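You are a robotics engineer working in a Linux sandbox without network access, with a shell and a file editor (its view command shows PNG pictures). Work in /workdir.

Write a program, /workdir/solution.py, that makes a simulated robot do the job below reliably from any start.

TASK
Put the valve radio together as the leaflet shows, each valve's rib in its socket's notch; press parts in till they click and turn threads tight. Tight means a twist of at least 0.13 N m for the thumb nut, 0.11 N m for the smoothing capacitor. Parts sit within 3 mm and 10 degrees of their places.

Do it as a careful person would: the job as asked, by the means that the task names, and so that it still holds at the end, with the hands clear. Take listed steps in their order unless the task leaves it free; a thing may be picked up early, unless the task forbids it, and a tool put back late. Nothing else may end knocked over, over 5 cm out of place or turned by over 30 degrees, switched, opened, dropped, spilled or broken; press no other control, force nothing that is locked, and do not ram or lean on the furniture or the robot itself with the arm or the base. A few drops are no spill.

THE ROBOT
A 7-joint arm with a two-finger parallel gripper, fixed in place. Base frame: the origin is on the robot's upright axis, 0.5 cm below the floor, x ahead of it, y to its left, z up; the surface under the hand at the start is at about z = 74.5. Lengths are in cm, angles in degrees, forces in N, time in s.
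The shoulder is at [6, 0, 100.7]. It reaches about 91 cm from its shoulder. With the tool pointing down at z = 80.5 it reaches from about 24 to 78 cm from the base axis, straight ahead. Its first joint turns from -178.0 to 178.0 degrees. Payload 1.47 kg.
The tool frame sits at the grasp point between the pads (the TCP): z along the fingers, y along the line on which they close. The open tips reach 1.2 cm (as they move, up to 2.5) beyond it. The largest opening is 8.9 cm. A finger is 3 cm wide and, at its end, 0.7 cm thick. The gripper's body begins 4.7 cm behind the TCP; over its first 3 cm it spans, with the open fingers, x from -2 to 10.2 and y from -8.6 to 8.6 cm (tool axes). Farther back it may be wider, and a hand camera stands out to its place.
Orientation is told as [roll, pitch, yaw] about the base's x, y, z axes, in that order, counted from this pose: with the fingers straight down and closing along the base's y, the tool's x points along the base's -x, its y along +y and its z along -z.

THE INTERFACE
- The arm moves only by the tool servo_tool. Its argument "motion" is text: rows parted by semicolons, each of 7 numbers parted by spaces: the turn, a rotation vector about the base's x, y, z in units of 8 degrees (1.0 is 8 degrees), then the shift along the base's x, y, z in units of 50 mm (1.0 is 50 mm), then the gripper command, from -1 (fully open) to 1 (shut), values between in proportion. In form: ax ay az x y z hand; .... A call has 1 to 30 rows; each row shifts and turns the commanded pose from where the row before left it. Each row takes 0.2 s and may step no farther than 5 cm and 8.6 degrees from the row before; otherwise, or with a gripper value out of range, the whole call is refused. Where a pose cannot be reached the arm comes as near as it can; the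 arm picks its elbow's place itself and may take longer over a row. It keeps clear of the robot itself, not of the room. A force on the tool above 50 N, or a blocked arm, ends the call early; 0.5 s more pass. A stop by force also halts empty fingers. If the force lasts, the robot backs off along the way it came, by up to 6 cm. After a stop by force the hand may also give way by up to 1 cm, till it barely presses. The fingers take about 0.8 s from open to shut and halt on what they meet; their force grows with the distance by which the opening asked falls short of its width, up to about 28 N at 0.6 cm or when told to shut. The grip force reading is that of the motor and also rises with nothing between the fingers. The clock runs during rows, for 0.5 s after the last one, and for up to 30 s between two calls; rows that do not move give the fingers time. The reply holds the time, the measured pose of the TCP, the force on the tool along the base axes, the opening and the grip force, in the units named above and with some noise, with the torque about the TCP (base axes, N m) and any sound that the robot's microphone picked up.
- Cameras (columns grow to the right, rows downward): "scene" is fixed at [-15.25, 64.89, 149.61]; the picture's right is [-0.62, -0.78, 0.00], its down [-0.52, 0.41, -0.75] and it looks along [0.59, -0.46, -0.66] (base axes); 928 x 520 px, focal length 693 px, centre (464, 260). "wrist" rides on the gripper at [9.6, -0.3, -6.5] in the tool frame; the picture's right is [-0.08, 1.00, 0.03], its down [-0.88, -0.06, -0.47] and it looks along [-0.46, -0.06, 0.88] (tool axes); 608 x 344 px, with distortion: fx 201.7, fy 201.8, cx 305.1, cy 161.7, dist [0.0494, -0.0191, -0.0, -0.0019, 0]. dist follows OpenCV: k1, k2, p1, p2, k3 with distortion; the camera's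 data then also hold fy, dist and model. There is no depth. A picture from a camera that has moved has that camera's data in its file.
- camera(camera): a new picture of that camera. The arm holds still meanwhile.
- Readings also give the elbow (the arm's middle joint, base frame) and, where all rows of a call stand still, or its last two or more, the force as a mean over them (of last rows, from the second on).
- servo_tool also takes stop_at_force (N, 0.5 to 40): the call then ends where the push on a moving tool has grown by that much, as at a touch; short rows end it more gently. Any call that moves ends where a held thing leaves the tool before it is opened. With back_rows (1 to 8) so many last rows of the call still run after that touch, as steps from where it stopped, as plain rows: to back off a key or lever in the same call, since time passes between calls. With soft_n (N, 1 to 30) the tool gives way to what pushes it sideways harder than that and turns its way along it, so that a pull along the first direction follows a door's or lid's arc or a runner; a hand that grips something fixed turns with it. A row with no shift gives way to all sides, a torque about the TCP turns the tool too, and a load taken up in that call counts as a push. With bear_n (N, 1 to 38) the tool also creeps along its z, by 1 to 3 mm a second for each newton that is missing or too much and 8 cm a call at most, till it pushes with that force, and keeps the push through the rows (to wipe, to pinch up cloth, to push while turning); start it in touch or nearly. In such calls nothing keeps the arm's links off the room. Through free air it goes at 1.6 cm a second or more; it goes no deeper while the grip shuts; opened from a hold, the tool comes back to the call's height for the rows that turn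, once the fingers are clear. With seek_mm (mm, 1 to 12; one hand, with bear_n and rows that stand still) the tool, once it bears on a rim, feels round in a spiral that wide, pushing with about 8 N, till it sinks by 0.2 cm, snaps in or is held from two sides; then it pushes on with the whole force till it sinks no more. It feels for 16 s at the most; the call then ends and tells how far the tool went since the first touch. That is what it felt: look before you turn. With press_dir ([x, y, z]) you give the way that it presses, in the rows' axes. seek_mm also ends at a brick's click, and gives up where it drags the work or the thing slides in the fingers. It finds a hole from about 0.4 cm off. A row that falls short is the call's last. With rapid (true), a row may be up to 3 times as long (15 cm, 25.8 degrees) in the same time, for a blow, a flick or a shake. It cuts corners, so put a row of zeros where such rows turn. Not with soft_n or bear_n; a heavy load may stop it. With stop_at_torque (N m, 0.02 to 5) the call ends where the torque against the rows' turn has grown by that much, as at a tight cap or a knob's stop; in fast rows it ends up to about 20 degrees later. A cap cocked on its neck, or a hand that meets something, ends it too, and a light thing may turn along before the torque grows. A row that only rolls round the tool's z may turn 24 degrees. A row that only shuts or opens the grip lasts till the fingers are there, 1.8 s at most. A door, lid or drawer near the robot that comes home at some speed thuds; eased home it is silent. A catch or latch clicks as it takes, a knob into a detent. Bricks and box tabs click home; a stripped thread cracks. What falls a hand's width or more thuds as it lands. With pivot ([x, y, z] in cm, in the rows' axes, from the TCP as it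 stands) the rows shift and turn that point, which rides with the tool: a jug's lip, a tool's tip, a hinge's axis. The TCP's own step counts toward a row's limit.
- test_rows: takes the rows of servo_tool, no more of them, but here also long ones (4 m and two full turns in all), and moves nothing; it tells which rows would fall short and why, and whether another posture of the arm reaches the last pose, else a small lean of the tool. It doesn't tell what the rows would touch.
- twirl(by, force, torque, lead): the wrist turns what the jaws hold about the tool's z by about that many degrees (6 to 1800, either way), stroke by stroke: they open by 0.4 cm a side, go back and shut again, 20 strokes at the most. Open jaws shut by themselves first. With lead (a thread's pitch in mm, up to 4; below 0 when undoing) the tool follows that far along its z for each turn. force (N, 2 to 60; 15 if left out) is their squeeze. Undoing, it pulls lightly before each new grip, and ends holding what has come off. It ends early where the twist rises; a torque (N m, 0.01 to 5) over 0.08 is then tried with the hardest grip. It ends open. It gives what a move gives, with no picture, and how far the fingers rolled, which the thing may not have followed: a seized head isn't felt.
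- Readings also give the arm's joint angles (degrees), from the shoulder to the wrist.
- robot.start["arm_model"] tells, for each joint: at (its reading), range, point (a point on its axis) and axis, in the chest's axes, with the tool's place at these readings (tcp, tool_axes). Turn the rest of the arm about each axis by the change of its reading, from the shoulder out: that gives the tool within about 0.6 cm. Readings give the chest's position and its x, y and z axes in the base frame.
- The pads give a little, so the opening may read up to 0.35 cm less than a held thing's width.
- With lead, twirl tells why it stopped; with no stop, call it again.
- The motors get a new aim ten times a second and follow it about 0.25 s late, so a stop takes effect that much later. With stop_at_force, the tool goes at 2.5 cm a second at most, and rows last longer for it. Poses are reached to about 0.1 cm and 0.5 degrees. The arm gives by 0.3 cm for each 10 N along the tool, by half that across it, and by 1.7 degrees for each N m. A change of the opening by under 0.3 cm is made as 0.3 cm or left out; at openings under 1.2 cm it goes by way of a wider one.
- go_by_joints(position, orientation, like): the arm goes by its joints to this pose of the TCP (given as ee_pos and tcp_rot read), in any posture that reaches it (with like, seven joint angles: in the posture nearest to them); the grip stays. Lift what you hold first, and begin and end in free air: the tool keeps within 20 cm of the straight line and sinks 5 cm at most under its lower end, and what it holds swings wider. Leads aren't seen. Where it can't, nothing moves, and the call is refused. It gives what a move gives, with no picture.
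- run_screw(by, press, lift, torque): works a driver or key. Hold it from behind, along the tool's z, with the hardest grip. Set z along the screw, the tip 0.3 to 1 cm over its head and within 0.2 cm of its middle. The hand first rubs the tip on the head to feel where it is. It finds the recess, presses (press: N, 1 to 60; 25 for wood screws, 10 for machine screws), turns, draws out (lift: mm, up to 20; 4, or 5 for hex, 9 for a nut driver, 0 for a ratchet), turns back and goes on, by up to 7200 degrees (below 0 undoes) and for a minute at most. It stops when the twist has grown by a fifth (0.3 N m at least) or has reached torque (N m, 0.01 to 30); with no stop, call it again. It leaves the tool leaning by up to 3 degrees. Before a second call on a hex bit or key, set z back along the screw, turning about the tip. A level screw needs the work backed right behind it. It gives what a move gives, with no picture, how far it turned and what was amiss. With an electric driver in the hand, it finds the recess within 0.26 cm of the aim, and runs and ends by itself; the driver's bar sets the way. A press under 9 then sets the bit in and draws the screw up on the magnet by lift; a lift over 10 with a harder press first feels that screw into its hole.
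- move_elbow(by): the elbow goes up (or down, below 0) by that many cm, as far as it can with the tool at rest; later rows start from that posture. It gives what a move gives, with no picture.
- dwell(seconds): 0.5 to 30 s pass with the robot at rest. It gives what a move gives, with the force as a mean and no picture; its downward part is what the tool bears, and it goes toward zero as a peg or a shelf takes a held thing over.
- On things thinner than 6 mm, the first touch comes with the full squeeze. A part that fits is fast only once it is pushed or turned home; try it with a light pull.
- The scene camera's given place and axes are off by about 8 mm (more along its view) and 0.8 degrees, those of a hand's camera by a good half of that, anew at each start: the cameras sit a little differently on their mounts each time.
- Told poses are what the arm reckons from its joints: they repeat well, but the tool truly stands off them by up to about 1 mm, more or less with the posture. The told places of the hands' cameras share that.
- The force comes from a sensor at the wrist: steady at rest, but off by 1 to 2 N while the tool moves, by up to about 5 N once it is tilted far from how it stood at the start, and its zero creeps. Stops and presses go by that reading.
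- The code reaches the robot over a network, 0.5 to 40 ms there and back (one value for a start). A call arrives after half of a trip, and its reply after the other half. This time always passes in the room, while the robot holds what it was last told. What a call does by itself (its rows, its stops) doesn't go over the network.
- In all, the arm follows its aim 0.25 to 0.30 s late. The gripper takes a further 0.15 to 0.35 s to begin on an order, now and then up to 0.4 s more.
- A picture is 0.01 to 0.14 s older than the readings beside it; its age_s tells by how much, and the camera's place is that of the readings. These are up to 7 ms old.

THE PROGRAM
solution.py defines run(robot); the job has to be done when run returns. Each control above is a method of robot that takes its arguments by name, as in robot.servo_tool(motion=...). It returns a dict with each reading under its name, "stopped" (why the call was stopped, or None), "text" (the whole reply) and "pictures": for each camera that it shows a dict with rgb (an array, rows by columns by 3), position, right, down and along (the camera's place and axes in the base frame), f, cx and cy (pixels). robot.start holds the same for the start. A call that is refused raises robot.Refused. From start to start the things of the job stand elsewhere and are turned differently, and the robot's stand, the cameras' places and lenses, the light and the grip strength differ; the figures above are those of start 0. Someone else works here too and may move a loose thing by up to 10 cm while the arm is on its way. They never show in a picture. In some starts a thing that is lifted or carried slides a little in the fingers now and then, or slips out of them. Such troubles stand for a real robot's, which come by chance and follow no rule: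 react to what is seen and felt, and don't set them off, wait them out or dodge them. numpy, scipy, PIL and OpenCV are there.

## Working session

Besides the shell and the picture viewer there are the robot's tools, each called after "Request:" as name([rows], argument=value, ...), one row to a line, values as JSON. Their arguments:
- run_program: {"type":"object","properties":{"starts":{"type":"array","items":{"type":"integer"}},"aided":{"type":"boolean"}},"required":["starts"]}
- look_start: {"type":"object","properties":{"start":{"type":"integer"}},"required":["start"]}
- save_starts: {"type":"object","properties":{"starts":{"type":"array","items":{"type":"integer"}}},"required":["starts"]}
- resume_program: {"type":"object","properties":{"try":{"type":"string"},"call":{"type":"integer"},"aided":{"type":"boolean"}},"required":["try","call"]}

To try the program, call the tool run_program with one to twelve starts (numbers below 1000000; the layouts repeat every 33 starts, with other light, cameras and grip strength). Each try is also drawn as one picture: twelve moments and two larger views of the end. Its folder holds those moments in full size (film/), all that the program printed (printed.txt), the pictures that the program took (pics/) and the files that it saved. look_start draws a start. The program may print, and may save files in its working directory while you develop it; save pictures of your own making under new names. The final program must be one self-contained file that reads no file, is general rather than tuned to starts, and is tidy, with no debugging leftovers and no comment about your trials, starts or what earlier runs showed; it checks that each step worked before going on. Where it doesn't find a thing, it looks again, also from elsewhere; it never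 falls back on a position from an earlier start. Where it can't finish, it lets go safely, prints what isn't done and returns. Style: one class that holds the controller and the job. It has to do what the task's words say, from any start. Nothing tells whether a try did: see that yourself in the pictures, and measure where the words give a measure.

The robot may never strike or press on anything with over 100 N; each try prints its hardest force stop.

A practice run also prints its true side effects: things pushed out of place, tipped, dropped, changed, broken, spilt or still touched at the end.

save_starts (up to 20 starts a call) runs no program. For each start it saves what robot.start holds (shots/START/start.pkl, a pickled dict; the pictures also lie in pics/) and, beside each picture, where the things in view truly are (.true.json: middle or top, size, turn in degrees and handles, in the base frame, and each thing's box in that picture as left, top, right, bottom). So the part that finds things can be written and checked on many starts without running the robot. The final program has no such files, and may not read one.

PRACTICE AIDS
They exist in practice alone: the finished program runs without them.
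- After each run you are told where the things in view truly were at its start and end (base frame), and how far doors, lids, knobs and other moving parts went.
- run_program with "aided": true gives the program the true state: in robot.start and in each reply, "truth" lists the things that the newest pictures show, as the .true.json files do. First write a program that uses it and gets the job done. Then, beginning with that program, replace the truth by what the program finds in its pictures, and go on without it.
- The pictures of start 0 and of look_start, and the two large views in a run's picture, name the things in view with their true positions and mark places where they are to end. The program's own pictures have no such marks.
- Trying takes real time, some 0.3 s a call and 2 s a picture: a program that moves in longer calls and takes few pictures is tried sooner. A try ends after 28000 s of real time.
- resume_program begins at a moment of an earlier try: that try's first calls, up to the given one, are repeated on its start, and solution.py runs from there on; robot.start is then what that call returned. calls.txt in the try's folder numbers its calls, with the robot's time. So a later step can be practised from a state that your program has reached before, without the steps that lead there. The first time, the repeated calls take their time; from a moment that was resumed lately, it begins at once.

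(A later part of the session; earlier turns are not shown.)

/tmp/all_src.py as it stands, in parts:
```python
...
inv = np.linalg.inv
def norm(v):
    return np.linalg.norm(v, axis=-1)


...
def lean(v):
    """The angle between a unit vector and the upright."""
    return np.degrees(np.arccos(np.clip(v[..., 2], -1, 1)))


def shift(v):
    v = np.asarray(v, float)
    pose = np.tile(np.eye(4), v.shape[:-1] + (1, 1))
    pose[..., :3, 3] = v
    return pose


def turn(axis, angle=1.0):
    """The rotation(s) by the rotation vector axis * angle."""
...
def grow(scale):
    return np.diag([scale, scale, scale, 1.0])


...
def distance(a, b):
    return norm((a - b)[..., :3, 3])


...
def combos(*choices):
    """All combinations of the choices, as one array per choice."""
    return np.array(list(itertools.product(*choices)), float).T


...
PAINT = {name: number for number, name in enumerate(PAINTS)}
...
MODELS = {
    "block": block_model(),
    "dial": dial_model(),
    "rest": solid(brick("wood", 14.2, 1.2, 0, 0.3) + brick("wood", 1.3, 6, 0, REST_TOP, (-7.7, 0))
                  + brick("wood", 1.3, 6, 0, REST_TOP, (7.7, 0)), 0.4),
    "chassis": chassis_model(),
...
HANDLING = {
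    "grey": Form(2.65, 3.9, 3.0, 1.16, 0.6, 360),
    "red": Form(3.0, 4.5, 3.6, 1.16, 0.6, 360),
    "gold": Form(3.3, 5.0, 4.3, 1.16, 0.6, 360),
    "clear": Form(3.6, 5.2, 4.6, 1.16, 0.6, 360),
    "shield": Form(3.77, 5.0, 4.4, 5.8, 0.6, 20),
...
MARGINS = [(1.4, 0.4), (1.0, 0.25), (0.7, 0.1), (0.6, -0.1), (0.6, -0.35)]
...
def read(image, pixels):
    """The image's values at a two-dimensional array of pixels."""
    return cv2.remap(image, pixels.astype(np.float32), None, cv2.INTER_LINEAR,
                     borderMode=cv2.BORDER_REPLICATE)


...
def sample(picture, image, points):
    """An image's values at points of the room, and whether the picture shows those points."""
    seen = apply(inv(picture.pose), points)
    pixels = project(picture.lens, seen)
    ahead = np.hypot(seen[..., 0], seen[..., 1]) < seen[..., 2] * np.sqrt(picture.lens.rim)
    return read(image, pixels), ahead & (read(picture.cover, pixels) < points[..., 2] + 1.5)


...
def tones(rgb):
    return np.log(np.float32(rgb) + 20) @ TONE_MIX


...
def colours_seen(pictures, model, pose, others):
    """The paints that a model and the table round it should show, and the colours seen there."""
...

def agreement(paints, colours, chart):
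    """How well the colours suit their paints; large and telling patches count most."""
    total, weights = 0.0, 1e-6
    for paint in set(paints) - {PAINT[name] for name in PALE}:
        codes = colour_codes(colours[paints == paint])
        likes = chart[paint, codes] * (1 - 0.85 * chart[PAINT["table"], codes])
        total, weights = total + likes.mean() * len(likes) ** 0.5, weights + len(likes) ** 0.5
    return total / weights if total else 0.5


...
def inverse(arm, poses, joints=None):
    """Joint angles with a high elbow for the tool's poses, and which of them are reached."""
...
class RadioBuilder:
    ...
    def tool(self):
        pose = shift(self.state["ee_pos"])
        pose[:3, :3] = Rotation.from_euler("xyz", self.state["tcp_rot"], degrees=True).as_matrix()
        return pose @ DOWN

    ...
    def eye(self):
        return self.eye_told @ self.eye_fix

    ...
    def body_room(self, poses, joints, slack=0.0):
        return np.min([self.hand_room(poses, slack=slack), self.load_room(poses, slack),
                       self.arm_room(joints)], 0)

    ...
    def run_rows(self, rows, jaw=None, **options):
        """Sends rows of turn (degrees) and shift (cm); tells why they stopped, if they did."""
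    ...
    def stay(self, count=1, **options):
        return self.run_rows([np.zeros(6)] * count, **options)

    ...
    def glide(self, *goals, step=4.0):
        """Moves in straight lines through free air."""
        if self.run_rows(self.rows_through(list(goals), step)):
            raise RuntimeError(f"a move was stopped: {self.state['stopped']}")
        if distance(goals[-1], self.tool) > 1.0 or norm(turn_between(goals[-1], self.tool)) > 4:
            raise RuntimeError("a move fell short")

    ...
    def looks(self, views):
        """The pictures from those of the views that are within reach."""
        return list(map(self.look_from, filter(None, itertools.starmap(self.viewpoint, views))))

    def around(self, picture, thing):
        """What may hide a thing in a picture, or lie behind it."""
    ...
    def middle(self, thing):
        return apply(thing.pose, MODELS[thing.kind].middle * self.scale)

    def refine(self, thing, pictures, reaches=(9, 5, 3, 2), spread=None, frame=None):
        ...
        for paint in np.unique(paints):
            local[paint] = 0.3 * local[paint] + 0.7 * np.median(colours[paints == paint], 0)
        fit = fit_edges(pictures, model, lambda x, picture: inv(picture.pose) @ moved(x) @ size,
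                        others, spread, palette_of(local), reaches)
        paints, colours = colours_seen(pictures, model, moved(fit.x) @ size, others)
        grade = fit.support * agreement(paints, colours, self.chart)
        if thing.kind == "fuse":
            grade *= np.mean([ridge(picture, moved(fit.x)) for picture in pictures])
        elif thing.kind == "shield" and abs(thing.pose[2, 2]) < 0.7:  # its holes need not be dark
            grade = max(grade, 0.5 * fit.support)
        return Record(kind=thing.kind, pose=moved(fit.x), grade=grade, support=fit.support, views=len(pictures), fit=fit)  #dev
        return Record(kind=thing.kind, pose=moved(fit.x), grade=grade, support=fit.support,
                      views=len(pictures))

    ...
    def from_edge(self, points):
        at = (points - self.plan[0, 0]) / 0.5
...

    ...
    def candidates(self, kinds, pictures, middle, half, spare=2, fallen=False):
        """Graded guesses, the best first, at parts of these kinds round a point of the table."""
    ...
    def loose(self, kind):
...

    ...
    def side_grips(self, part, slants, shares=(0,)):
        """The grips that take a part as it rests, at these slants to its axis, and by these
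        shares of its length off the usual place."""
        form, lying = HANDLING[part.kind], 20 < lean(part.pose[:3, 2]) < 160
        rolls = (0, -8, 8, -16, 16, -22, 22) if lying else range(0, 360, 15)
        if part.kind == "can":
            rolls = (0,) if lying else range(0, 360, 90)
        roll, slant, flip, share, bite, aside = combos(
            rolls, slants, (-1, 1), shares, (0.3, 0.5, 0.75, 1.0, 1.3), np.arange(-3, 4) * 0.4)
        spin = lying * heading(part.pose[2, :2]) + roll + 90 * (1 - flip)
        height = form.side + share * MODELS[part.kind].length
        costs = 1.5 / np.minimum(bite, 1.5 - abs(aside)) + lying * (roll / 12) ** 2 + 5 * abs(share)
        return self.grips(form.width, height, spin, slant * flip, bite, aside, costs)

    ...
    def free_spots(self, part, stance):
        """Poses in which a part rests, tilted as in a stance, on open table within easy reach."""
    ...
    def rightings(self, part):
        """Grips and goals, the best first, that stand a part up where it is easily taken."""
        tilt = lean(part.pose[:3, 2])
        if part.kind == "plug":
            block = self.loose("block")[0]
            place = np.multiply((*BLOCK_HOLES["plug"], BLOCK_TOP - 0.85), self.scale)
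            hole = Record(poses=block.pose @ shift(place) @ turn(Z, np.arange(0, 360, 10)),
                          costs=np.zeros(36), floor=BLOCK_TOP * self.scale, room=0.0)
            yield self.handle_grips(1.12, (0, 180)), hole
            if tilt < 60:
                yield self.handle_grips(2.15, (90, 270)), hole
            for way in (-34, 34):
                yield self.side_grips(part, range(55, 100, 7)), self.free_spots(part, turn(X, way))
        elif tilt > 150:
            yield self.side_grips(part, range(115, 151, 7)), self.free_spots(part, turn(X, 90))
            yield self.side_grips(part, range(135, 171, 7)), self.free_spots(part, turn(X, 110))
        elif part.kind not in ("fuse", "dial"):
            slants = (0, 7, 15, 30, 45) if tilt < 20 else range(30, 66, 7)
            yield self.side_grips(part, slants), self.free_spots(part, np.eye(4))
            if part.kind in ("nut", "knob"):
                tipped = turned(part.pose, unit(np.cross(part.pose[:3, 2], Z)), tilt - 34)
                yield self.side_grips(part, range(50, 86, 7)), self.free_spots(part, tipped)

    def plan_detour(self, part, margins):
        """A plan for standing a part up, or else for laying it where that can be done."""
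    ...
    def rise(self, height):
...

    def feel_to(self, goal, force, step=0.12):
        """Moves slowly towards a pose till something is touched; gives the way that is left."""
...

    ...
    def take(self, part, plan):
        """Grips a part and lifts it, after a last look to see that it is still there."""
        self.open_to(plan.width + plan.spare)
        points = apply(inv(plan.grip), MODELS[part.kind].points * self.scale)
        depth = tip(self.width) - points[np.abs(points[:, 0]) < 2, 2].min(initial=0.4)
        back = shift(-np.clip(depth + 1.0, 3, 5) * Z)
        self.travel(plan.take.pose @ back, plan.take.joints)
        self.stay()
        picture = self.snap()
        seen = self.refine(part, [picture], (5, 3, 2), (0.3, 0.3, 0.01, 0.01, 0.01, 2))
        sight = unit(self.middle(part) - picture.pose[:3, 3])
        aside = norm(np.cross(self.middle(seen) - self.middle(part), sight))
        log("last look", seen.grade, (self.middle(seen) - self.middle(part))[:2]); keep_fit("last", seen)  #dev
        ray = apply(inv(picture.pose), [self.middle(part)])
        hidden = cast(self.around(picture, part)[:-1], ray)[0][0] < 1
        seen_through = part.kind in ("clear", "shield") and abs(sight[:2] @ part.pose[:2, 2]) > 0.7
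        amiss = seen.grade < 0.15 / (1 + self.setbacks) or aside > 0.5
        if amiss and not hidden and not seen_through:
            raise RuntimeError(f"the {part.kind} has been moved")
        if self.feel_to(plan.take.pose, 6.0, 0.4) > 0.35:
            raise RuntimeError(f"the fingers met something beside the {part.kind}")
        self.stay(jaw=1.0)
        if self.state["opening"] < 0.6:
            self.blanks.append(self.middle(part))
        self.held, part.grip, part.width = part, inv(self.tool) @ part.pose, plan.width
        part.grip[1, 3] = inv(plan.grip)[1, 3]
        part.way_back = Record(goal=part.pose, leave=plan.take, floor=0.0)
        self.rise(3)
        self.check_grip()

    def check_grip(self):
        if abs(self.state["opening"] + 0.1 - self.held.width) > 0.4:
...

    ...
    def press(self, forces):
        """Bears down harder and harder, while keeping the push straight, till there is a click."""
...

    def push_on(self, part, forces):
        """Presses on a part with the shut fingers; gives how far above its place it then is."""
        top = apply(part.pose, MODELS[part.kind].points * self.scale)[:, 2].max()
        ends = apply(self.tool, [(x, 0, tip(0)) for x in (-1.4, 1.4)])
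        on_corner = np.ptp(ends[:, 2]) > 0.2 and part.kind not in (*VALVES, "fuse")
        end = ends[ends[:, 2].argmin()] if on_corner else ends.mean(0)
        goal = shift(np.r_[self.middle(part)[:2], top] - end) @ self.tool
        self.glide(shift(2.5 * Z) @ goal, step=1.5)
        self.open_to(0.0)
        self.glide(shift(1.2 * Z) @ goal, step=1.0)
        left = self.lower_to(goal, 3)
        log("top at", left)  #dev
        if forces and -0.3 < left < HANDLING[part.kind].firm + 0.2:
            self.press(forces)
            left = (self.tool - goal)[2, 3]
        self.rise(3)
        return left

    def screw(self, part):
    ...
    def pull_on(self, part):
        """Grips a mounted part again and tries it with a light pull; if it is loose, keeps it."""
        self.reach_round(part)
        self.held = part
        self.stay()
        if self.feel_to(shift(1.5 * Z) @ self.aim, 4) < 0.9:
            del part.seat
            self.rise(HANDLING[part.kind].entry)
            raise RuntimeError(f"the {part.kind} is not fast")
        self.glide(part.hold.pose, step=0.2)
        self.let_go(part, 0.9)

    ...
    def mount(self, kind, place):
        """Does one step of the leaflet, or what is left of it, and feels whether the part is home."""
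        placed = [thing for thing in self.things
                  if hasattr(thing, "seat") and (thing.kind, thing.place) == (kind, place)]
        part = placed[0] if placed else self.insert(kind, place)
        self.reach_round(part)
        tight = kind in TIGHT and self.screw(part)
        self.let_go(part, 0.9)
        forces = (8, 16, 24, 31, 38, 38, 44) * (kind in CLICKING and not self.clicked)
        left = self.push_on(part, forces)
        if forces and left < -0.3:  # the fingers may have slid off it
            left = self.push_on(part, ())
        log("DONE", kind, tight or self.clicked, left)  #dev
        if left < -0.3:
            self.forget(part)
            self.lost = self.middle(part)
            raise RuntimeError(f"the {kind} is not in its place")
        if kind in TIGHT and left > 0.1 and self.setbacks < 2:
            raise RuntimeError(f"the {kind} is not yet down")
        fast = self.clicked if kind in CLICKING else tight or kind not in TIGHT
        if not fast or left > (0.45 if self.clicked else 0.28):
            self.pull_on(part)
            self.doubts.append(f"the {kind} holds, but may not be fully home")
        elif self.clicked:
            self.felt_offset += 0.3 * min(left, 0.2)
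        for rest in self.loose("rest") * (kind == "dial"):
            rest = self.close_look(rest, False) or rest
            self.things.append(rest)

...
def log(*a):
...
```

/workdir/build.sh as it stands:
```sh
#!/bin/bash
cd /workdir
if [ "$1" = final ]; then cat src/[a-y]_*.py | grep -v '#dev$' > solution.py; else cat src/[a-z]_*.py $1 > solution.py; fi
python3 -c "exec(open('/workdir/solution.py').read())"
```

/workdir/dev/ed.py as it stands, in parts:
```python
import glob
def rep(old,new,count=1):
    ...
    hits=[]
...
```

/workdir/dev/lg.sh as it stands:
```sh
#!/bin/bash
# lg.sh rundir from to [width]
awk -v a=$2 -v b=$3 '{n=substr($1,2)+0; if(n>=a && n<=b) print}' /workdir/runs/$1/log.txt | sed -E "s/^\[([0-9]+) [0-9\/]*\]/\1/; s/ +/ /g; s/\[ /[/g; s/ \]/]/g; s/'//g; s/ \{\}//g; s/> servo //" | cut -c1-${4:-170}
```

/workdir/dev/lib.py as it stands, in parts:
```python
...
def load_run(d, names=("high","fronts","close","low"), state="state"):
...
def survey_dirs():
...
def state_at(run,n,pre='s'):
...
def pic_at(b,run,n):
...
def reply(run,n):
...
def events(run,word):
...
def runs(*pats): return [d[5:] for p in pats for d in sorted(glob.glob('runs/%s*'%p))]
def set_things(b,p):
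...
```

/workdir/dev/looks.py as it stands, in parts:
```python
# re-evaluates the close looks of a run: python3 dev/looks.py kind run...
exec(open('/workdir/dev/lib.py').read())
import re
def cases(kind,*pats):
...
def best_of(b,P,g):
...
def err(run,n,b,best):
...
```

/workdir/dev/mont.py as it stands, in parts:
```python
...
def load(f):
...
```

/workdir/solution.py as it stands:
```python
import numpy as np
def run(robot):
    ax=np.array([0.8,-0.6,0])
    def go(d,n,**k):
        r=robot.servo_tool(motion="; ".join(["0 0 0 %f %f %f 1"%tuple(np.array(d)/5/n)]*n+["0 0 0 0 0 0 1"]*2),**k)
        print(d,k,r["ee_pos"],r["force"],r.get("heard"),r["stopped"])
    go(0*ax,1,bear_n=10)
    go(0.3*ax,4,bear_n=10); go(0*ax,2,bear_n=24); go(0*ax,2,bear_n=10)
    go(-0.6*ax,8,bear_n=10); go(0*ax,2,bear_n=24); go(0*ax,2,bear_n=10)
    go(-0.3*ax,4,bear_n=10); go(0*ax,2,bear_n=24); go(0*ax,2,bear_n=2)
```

```bash
cd /workdir && python3 - <<'E'
exec(open('dev/ed.py').read())
rep('''    def push_on(self, part, forces):''','''    def work_in(self, fuse):
        """Rubs a fuse that has not clicked along its length, off the end stop that it may lie on."""
        axis = fuse.pose[:3, 2] * np.copysign(1, fuse.pose[:3, 2] @ self.state["force"])
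        for way in (0.7, -1.5):
            if not self.clicked:
                log("WORK IN", way)  #dev
                self.run_rows([np.zeros(6)] * 3 + [np.r_[0, 0, 0, way * axis / 9]] * 9, bear_n=10)
                self.press((24, 31, 38))

    def push_on(self, part, forces):''')
rep('''            self.press(forces)
            left = (self.tool - goal)[2, 3]
''','''            self.press(forces)
            if part.kind == "fuse":
                self.work_in(part)
            left = (self.tool - goal)[2, 3]
''')
rep('''        if not fast or left > (0.45 if self.clicked else 0.28):
''','''        if kind == "fuse" and not fast:
            del part.seat
            raise RuntimeError("the fuse does not click in")
        if not fast or left > (0.45 if self.clicked else 0.28):
''')
rep('''        self.held = part
        self.stay()
        if self.feel_to(''','''        self.held = part
        self.stay()
        self.check_grip()
        if self.feel_to(''')
rep('''        costs = 1.5 / np.minimum(bite, 1.5 - abs(aside)) + lying * (roll / 12) ** 2 + 5 * abs(share)
''','''        costs = 1.5 / np.minimum(bite, 1.5 - abs(aside)) + aside ** 4
        costs += lying * (roll / 12) ** 2 + 5 * abs(share)
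''')
rep('''            slants = (0, 7, 15, 30, 45) if tilt < 20 else range(30, 66, 7)
            yield self.side_grips(part, slants), self.free_spots(part, np.eye(4))
''','''            ways = [(0, 7, 15, 30, 45), (0, 0.2)] if tilt < 20 else [range(30, 66, 7)]
            yield self.side_grips(part, *ways), self.free_spots(part, np.eye(4))
''')
rep('''        self.rise(3)
        self.check_grip()

''','''        self.lift_off()
        self.check_grip()

    def lift_off(self):
        """Lifts the load. From near the table's edge it is brought inwards as it rises."""
        start = shift(1.2 * Z) @ self.aim
        out, bearing, up = combos((0, 3, 6, 9), range(0, 360, 20), (1.8, 4, 6))
        goals = shift(out[:, None] * turn(Z, bearing)[:, :3, 0] + up[:, None] * Z) @ start
        risk = np.maximum(10 - self.from_edge((goals @ self.held.grip)[:, :3, 3]), 0)
        for at in np.argsort(risk + out / 3 + up / 2):
            way = np.linspace(start, goals[at], 9)
            joints, reached = inverse(self.arm, way, self.joints)
            room = self.body_room(way, joints, 9)
            if not out[at] or (reached.all() and room.min() > min(room[0] - 0.05, 1.0)):
                log("lift", out[at], up[at], risk[0], risk[at])  #dev
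                return self.glide(start, goals[at], step=1.5)

''')
E
cat > /tmp/t7.py <<'E'
exec(open('/workdir/dev/lib.py').read())
import re
L=[]; log=lambda *a:L.append(a)
tot=[]
for run in runs('034'):
    for n,t in events(run,'last look'):
        try: b=state_at(run,n); r=reply(run,n+2)
        except Exception as e: continue
        b.state=r; b.aim=b.tool; 
        part=min([t for t in b.things if t.kind in HANDLING and not hasattr(t,'seat')],key=lambda t:norm(b.middle(t)-b.tool[:3,3]))
        b.held=part; part.grip=inv(b.tool)@part.pose; b.width=r['opening']+1.4
        b.glide=lambda *a,**k:None; t0=time.time(); b.lift_off(); a=L[-1]
        tot.append((a[3],a[4],a[1],a[2],time.time()-t0))
tot=np.array(tot); print(len(tot)); print(np.histogram(tot[:,0],[0,1,3,5,7,10])[0],np.histogram(tot[:,1],[0,1,3,5,7,10])[0],tot[:,4].max()); print(tot[tot[:,0]>5][:,:4].round(1).tolist())
for run,n in (('034_start217',942),):
    b=state_at(run,n); part=b.loose('nut')[0]; p=b.plan_detour(part,MARGINS[0]); print(inv(p.grip)[:3,3],lean(-p.take.pose[:3,2]),p.cost)
E
python3 /tmp/t7.py
```

```text
279
[236   7  16  13   5] [260   5   8   6   0] 0.5237009525299072
[[5.6, 5.6, 0.0, 1.8], [6.7, 6.7, 0.0, 1.8], [6.7, 6.7, 0.0, 1.8], [8.3, 0.0, 9.0, 6.0], [6.6, 6.6, 0.0, 1.8], [6.8, 4.9, 3.0, 1.8], [12.1, 2.8, 9.0, 6.0], [7.1, 0.0, 9.0, 1.8], [5.2, 5.2, 0.0, 1.8], [7.1, 4.2, 3.0, 1.8], [10.9, 1.6, 9.0, 6.0], [7.0, 4.0, 3.0, 1.8], [5.4, 0.0, 6.0, 4.0], [5.5, 0.0, 6.0, 1.8], [6.3, 6.3, 0.0, 1.8], [5.7, 1.2, 9.0, 1.8], [5.1, 0.0, 6.0, 1.8], [9.9, 4.6, 6.0, 6.0], [6.3, 0.4, 6.0, 1.8], [7.4, 0.0, 9.0, 1.8]]
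[-1.05  0.    2.94] 15.000006447291176 10.089719730030719
```

```bash
cd /workdir && python3 - <<'E'
exec(open('dev/ed.py').read())
rep('''            if not out[at] or (reached.all() and room.min() > min(room[0] - 0.05, 1.0)):
''','''            need = np.minimum(room[0] - 0.05 + distance(way, start) / 5, 1.0)
            if not out[at] or np.all(reached & (room > need)):
''')
E
cat > /tmp/t8.py <<'E'
import sys; A=sys.argv[1:]; sys.argv=sys.argv[:1]
exec(open('/workdir/dev/looks.py').read())
R=[]
for run,n,b,P,g in cases('nut',*A):
    best=best_of(b,P,g); e=err(run,n,b,best)[0]
    if best.grade<.25: continue
    pa,co=colours_seen(P,MODELS['nut'],best.pose@grow(b.scale),[b.around(p,best) for p in P]); T=np.median(tones(co[pa==PAINT['gilt']]),0)
    R.append((e<.7,round(float(T[2]-1.5*T[1]),2),round(float(T[1]),2),round(float(T[2]),2)))
print('T',sorted(r[1:] for r in R if r[0])[:8]); print('F',sorted(r[1:] for r in R if not r[0]))
E
(python3 /tmp/t8.py 033 > /tmp/o1 & python3 /tmp/t8.py 034 > /tmp/o2; wait); cat /tmp/o1 /tmp/o2
```

```text
T [(0.14, 0.23, 0.48), (0.14, 0.24, 0.5), (0.14, 0.25, 0.52), (0.16, 0.19, 0.45), (0.16, 0.19, 0.45), (0.16, 0.24, 0.51), (0.16, 0.25, 0.53), (0.17, 0.2, 0.46)]
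F [(-0.15, 0.35, 0.38), (0.02, 0.19, 0.3), (0.04, 0.18, 0.32), (0.04, 0.19, 0.32), (0.04, 0.19, 0.32), (0.04, 0.19, 0.33), (0.08, 0.13, 0.28), (0.09, 0.13, 0.29), (0.09, 0.14, 0.29), (0.09, 0.14, 0.29), (0.09, 0.14, 0.3), (0.09, 0.14, 0.3)]
T [(0.11, 0.21, 0.43), (0.14, 0.25, 0.52), (0.16, 0.23, 0.51), (0.17, 0.2, 0.47), (0.17, 0.23, 0.51), (0.18, 0.31, 0.64), (0.19, 0.17, 0.45), (0.19, 0.2, 0.49)]
F [(-0.11, 0.24, 0.25), (-0.1, 0.23, 0.25), (-0.1, 0.23, 0.25), (-0.1, 0.23, 0.25), (-0.1, 0.23, 0.25), (-0.1, 0.23, 0.25), (-0.1, 0.24, 0.25), (-0.1, 0.24, 0.27), (-0.1, 0.25, 0.27), (-0.1, 0.25, 0.27), (-0.1, 0.25, 0.27), (-0.1, 0.25, 0.28), (-0.09, 0.24, 0.27), (-0.09, 0.25, 0.29), (-0.08, 0.21, 0.25), (-0.08, 0.22, 0.26), (-0.08, 0.23, 0.26), (-0.08, 0.23, 0.27), (-0.07, 0.21, 0.25), (-0.07, 0.21, 0.25), (-0.07, 0.22, 0.26), (-0.07, 0.22, 0.26), (-0.07, 0.22, 0.26), (-0.07, 0.22, 0.26), (-0.07, 0.23, 0.27), (-0.07, 0.23, 0.27), (-0.07, 0.23, 0.27), (-0.07, 0.23, 0.27), (-0.07, 0.23, 0.27), (-0.07, 0.23, 0.27), (-0.07, 0.23, 0.28), (-0.07, 0.23, 0.28), (-0.07, 0.23, 0.28), (-0.07, 0.23, 0.28), (-0.07, 0.24, 0.28), (-0.07, 0.24, 0.28), (-0.07, 0.24, 0.29), (-0.07, 0.25, 0.3), (-0.07, 0.25, 0.31), (-0.06, 0.21, 0.25), (-0.06, 0.21, 0.26), (-0.06, 0.21, 0.26), (-0.06, 0.21, 0.26), (-0.06, 0.22, 0.26), (-0.06, 0.22, 0.27), (-0.06, 0.22, 0.27), (-0.06, 0.22, 0.27), (-0.06, 0.22, 0.28), (0.03, 0.16, 0.27), (0.12, 0.08, 0.25), (0.13, 0.15, 0.35)]
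```

```bash
cd /workdir && sed -i "s/T=np.median(tones(co\[pa==PAINT\['gilt'\]\]),0)/T=np.percentile(tones(co[pa==PAINT['gilt']])@(0,-1,1),75)/; s/R.append.*/R.append((e<.7,round(float(T),2)))/; s/r\[1:\]/r[1]/g" /tmp/t8.py; (python3 /tmp/t8.py 033 > /tmp/o1 & python3 /tmp/t8.py 034 > /tmp/o2; wait); cat /tmp/o1 /tmp/o2
```

```text
T [0.3, 0.3, 0.31, 0.31, 0.31, 0.32, 0.32, 0.32]
F [0.04, 0.15, 0.16, 0.16, 0.16, 0.17, 0.18, 0.18, 0.18, 0.18, 0.18, 0.19]
T [0.33, 0.34, 0.35, 0.37, 0.37, 0.38, 0.38, 0.39]
F [0.03, 0.03, 0.03, 0.03, 0.03, 0.03, 0.03, 0.04, 0.04, 0.04, 0.04, 0.04, 0.05, 0.05, 0.05, 0.05, 0.05, 0.05, 0.05, 0.05, 0.05, 0.06, 0.06, 0.06, 0.06, 0.06, 0.06, 0.06, 0.06, 0.06, 0.06, 0.06, 0.06, 0.06, 0.06, 0.06, 0.06, 0.06, 0.06, 0.06, 0.06, 0.06, 0.06, 0.07, 0.07, 0.07, 0.07, 0.07, 0.18, 0.37, 0.37]
```

```bash
cd /workdir && python3 - <<'E'
exec(open('dev/ed.py').read())
rep('''def agreement(paints, colours, chart):''','''def brassiness(colours):
    """From 0 to 1: how surely colours are those of brass, which is yellower than any wood."""
    yellow = np.percentile(np.append(tones(colours) @ (0, -1, 1), 0), 75)
    return np.clip((yellow - 0.14) / 0.11, 0.3, 1)


def agreement(paints, colours, chart):''')
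rep('''        elif thing.kind == "shield" and abs''','''        elif thing.kind == "nut":
            grade *= brassiness(colours[paints == PAINT["gilt"]])
        elif thing.kind == "shield" and abs''')
E
cat > /tmp/t9.py <<'E'
exec(open('/workdir/dev/lib.py').read())
def v(b,t,P):
    m=b.middle(t); P=[p for p in P if sample(p,p.cover,m[None,None])[1].all()] if len(P)>1 else P; P=sorted(P,key=lambda p:norm(p.pose[:3,3]-m))[:4]
    pa,co=colours_seen(P,MODELS['nut'],t.pose@grow(b.scale),[b.around(p,t) for p in P]); return round(float(np.percentile(np.append(tones(co[pa==PAINT['gilt']])@(0,-1,1),0),75)),2)
S=[];Lk=[]
for s,d in survey_dirs().items():
    try: b,P=load_run(d,('low',))
    except Exception as e: continue
    b.things=b.things[:5]; b.unknown_height=0
    for g in b.candidates(['nut','nut'],P['low'],b.chassis.pose[:3,3],64,0)[:2]: S.append((v(b,g,P['low']),round(float(g.grade),2),s))
for run in runs('034','033'):
    b=load_run('runs/'+run,())[0]
    for f in glob.glob('runs/%s/f*_last_nut.jpg'%run):
        n=int(os.path.basename(f)[1:5]); p=pic_at(b,run,n); set_things(b,p); t=min([t for t in b.things if t.kind=='nut'],key=lambda t:norm(t.pose[:3,3]-(p.told@inv(b.eye_told))[:3,3]+6*Z)); Lk.append((v(b,t,[p]),run[-3:],n))
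print(sorted(S)[:10]); print(sorted(Lk)[:10])
E
timeout 570 python3 /tmp/t9.py
```

```text
Traceback (most recent call last):
  File "/tmp/t9.py", line 10, in <module>
    for g in b.candidates(['nut','nut'],P['low'],b.chassis.pose[:3,3],64,0)[:2]: S.append((v(b,g,P['low']),round(float(g.grade),2),s))
             ~~~~~~~~~~~~^^^^^^^^^^^^^^^^^^^^^^^^^^^^^^^^^^^^^^^^^^^^^^^^^^
  File "/tmp/all_src.py", line 1369, in candidates
    grounds = self.grounds(grid, fallen) if pictures else []
              ~~~~~~~~~~~~^^^^^^^^^^^^^^
  File "/tmp/all_src.py", line 1328, in grounds
    grounds = [("table", 0.0, (self.from_edge(grid) > 0.4) & ~hidden)]
                               ~~~~~~~~~~~~~~^^^^^^
  File "/tmp/all_src.py", line 1313, in from_edge
    at = (points - self.plan[0, 0]) / 0.5
                   ^^^^^^^^^
AttributeError: 'RadioBuilder' object has no attribute 'plan'
```

```bash
cd /workdir && sed -i "s/try: b,P=load_run(d,('low',))/try: b,P=load_run(d)/; s/b.things=b.things\[:5\]; b.unknown_height=0/b.things=b.things[:5]; b.unknown_height=0; b.balance(P['high']+P['close']); [b.develop(p) for p in P['low']]; b.map_table(P['low']+P['high'])/" /tmp/t9.py; timeout 575 python3 /tmp/t9.py
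```

```text
[(0.27, 0.75, 6), (0.28, 0.81, 6), (0.29, 0.54, 4), (0.3, 0.79, 228), (0.3, 0.81, 233), (0.3, 0.84, 4), (0.3, 0.95, 228), (0.31, 0.43, 7), (0.31, 0.82, 216), (0.31, 0.92, 221)]
[(0.03, '217', 1148), (0.11, '217', 1520), (0.12, '224', 810), (0.13, '224', 879), (0.13, '229', 862), (0.13, '229', 913), (0.14, '229', 936), (0.14, '229', 965), (0.14, '229', 995), (0.15, '224', 828)]
```

```bash
cd /workdir && ./build.sh && rm -rf runs/030_* runs/01[6-9]_* runs/02*; for s in 230 231 232 233 235 237; do rm -f runs/034_start$s/p[0-9]*.pkl; rm -rf runs/034_start$s/pics; done; du -sh runs; dev/lg.sh 034_start234 1000 1030 150 | head -40
```

```text
6.9G	runs
1001 {bear_n: 9, seek_mm: 3} z 85.11 F [1.4 -2.7 8.3] T [-0.04 -0.05 0.03] open 1.76 {the tool went since the first touch: [-0.28, -0.11, -0.01]}
1001 after seek [-0.2 -0.1 1.07]
1005 in hand nut 0.1 0.22 [0.3 0. 0.37] [-0. 0.56 0.]
1005 chassis 0.43 0.71 [0.01 0.02] 0.02
1007 LEFT nut 1.03 of 0.9
1009 {bear_n: 9, seek_mm: 3} z 85.09 F [0.3 -3.2 8.] T [0. -0.02 0.04] open 1.76 {the tool went since the first touch: [-0.29, -0.07, 0.0]}
1009 after seek [-0.21 -0.06 1.05]
1013 in hand nut 0.19 0.18 [0.01 -0. 0.01] [0. 0.4 -0.]
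1013 chassis 0.42 0.7 [-0.01 0.01] -0.03
1015 LEFT nut 1.03 of 0.9
1017 {bear_n: 9, seek_mm: 3} z 85.09 F [0.6 -3. 9.4] T [-0.02 -0.03 0.02] open 1.76 {the tool went since the first touch: [-0.27, -0.04, 0.0]}
1017 after seek [-0.22 -0.03 1.05]
1021 in hand nut 0.13 0.28 [-0.46 0. -0.18] [0. 3.16 0.]
1021 chassis 0.42 0.69 [0.03 0.01] -0.02
1023 LEFT nut 1.01 of 0.9
1025 {bear_n: 9, seek_mm: 3} z 85.09 F [-2.7 -2.2 7.2] T [0. 0.06 0.02] open 1.76 {the tool went since the first touch: [-0.11, 0.3, 0.0]}
1025 after seek [-0.04 0.31 1.06]
1027 TROUBLE the nut does not go into its seat [(mount, 2011), (insert, 1990), (lead_in, 1896)]
```

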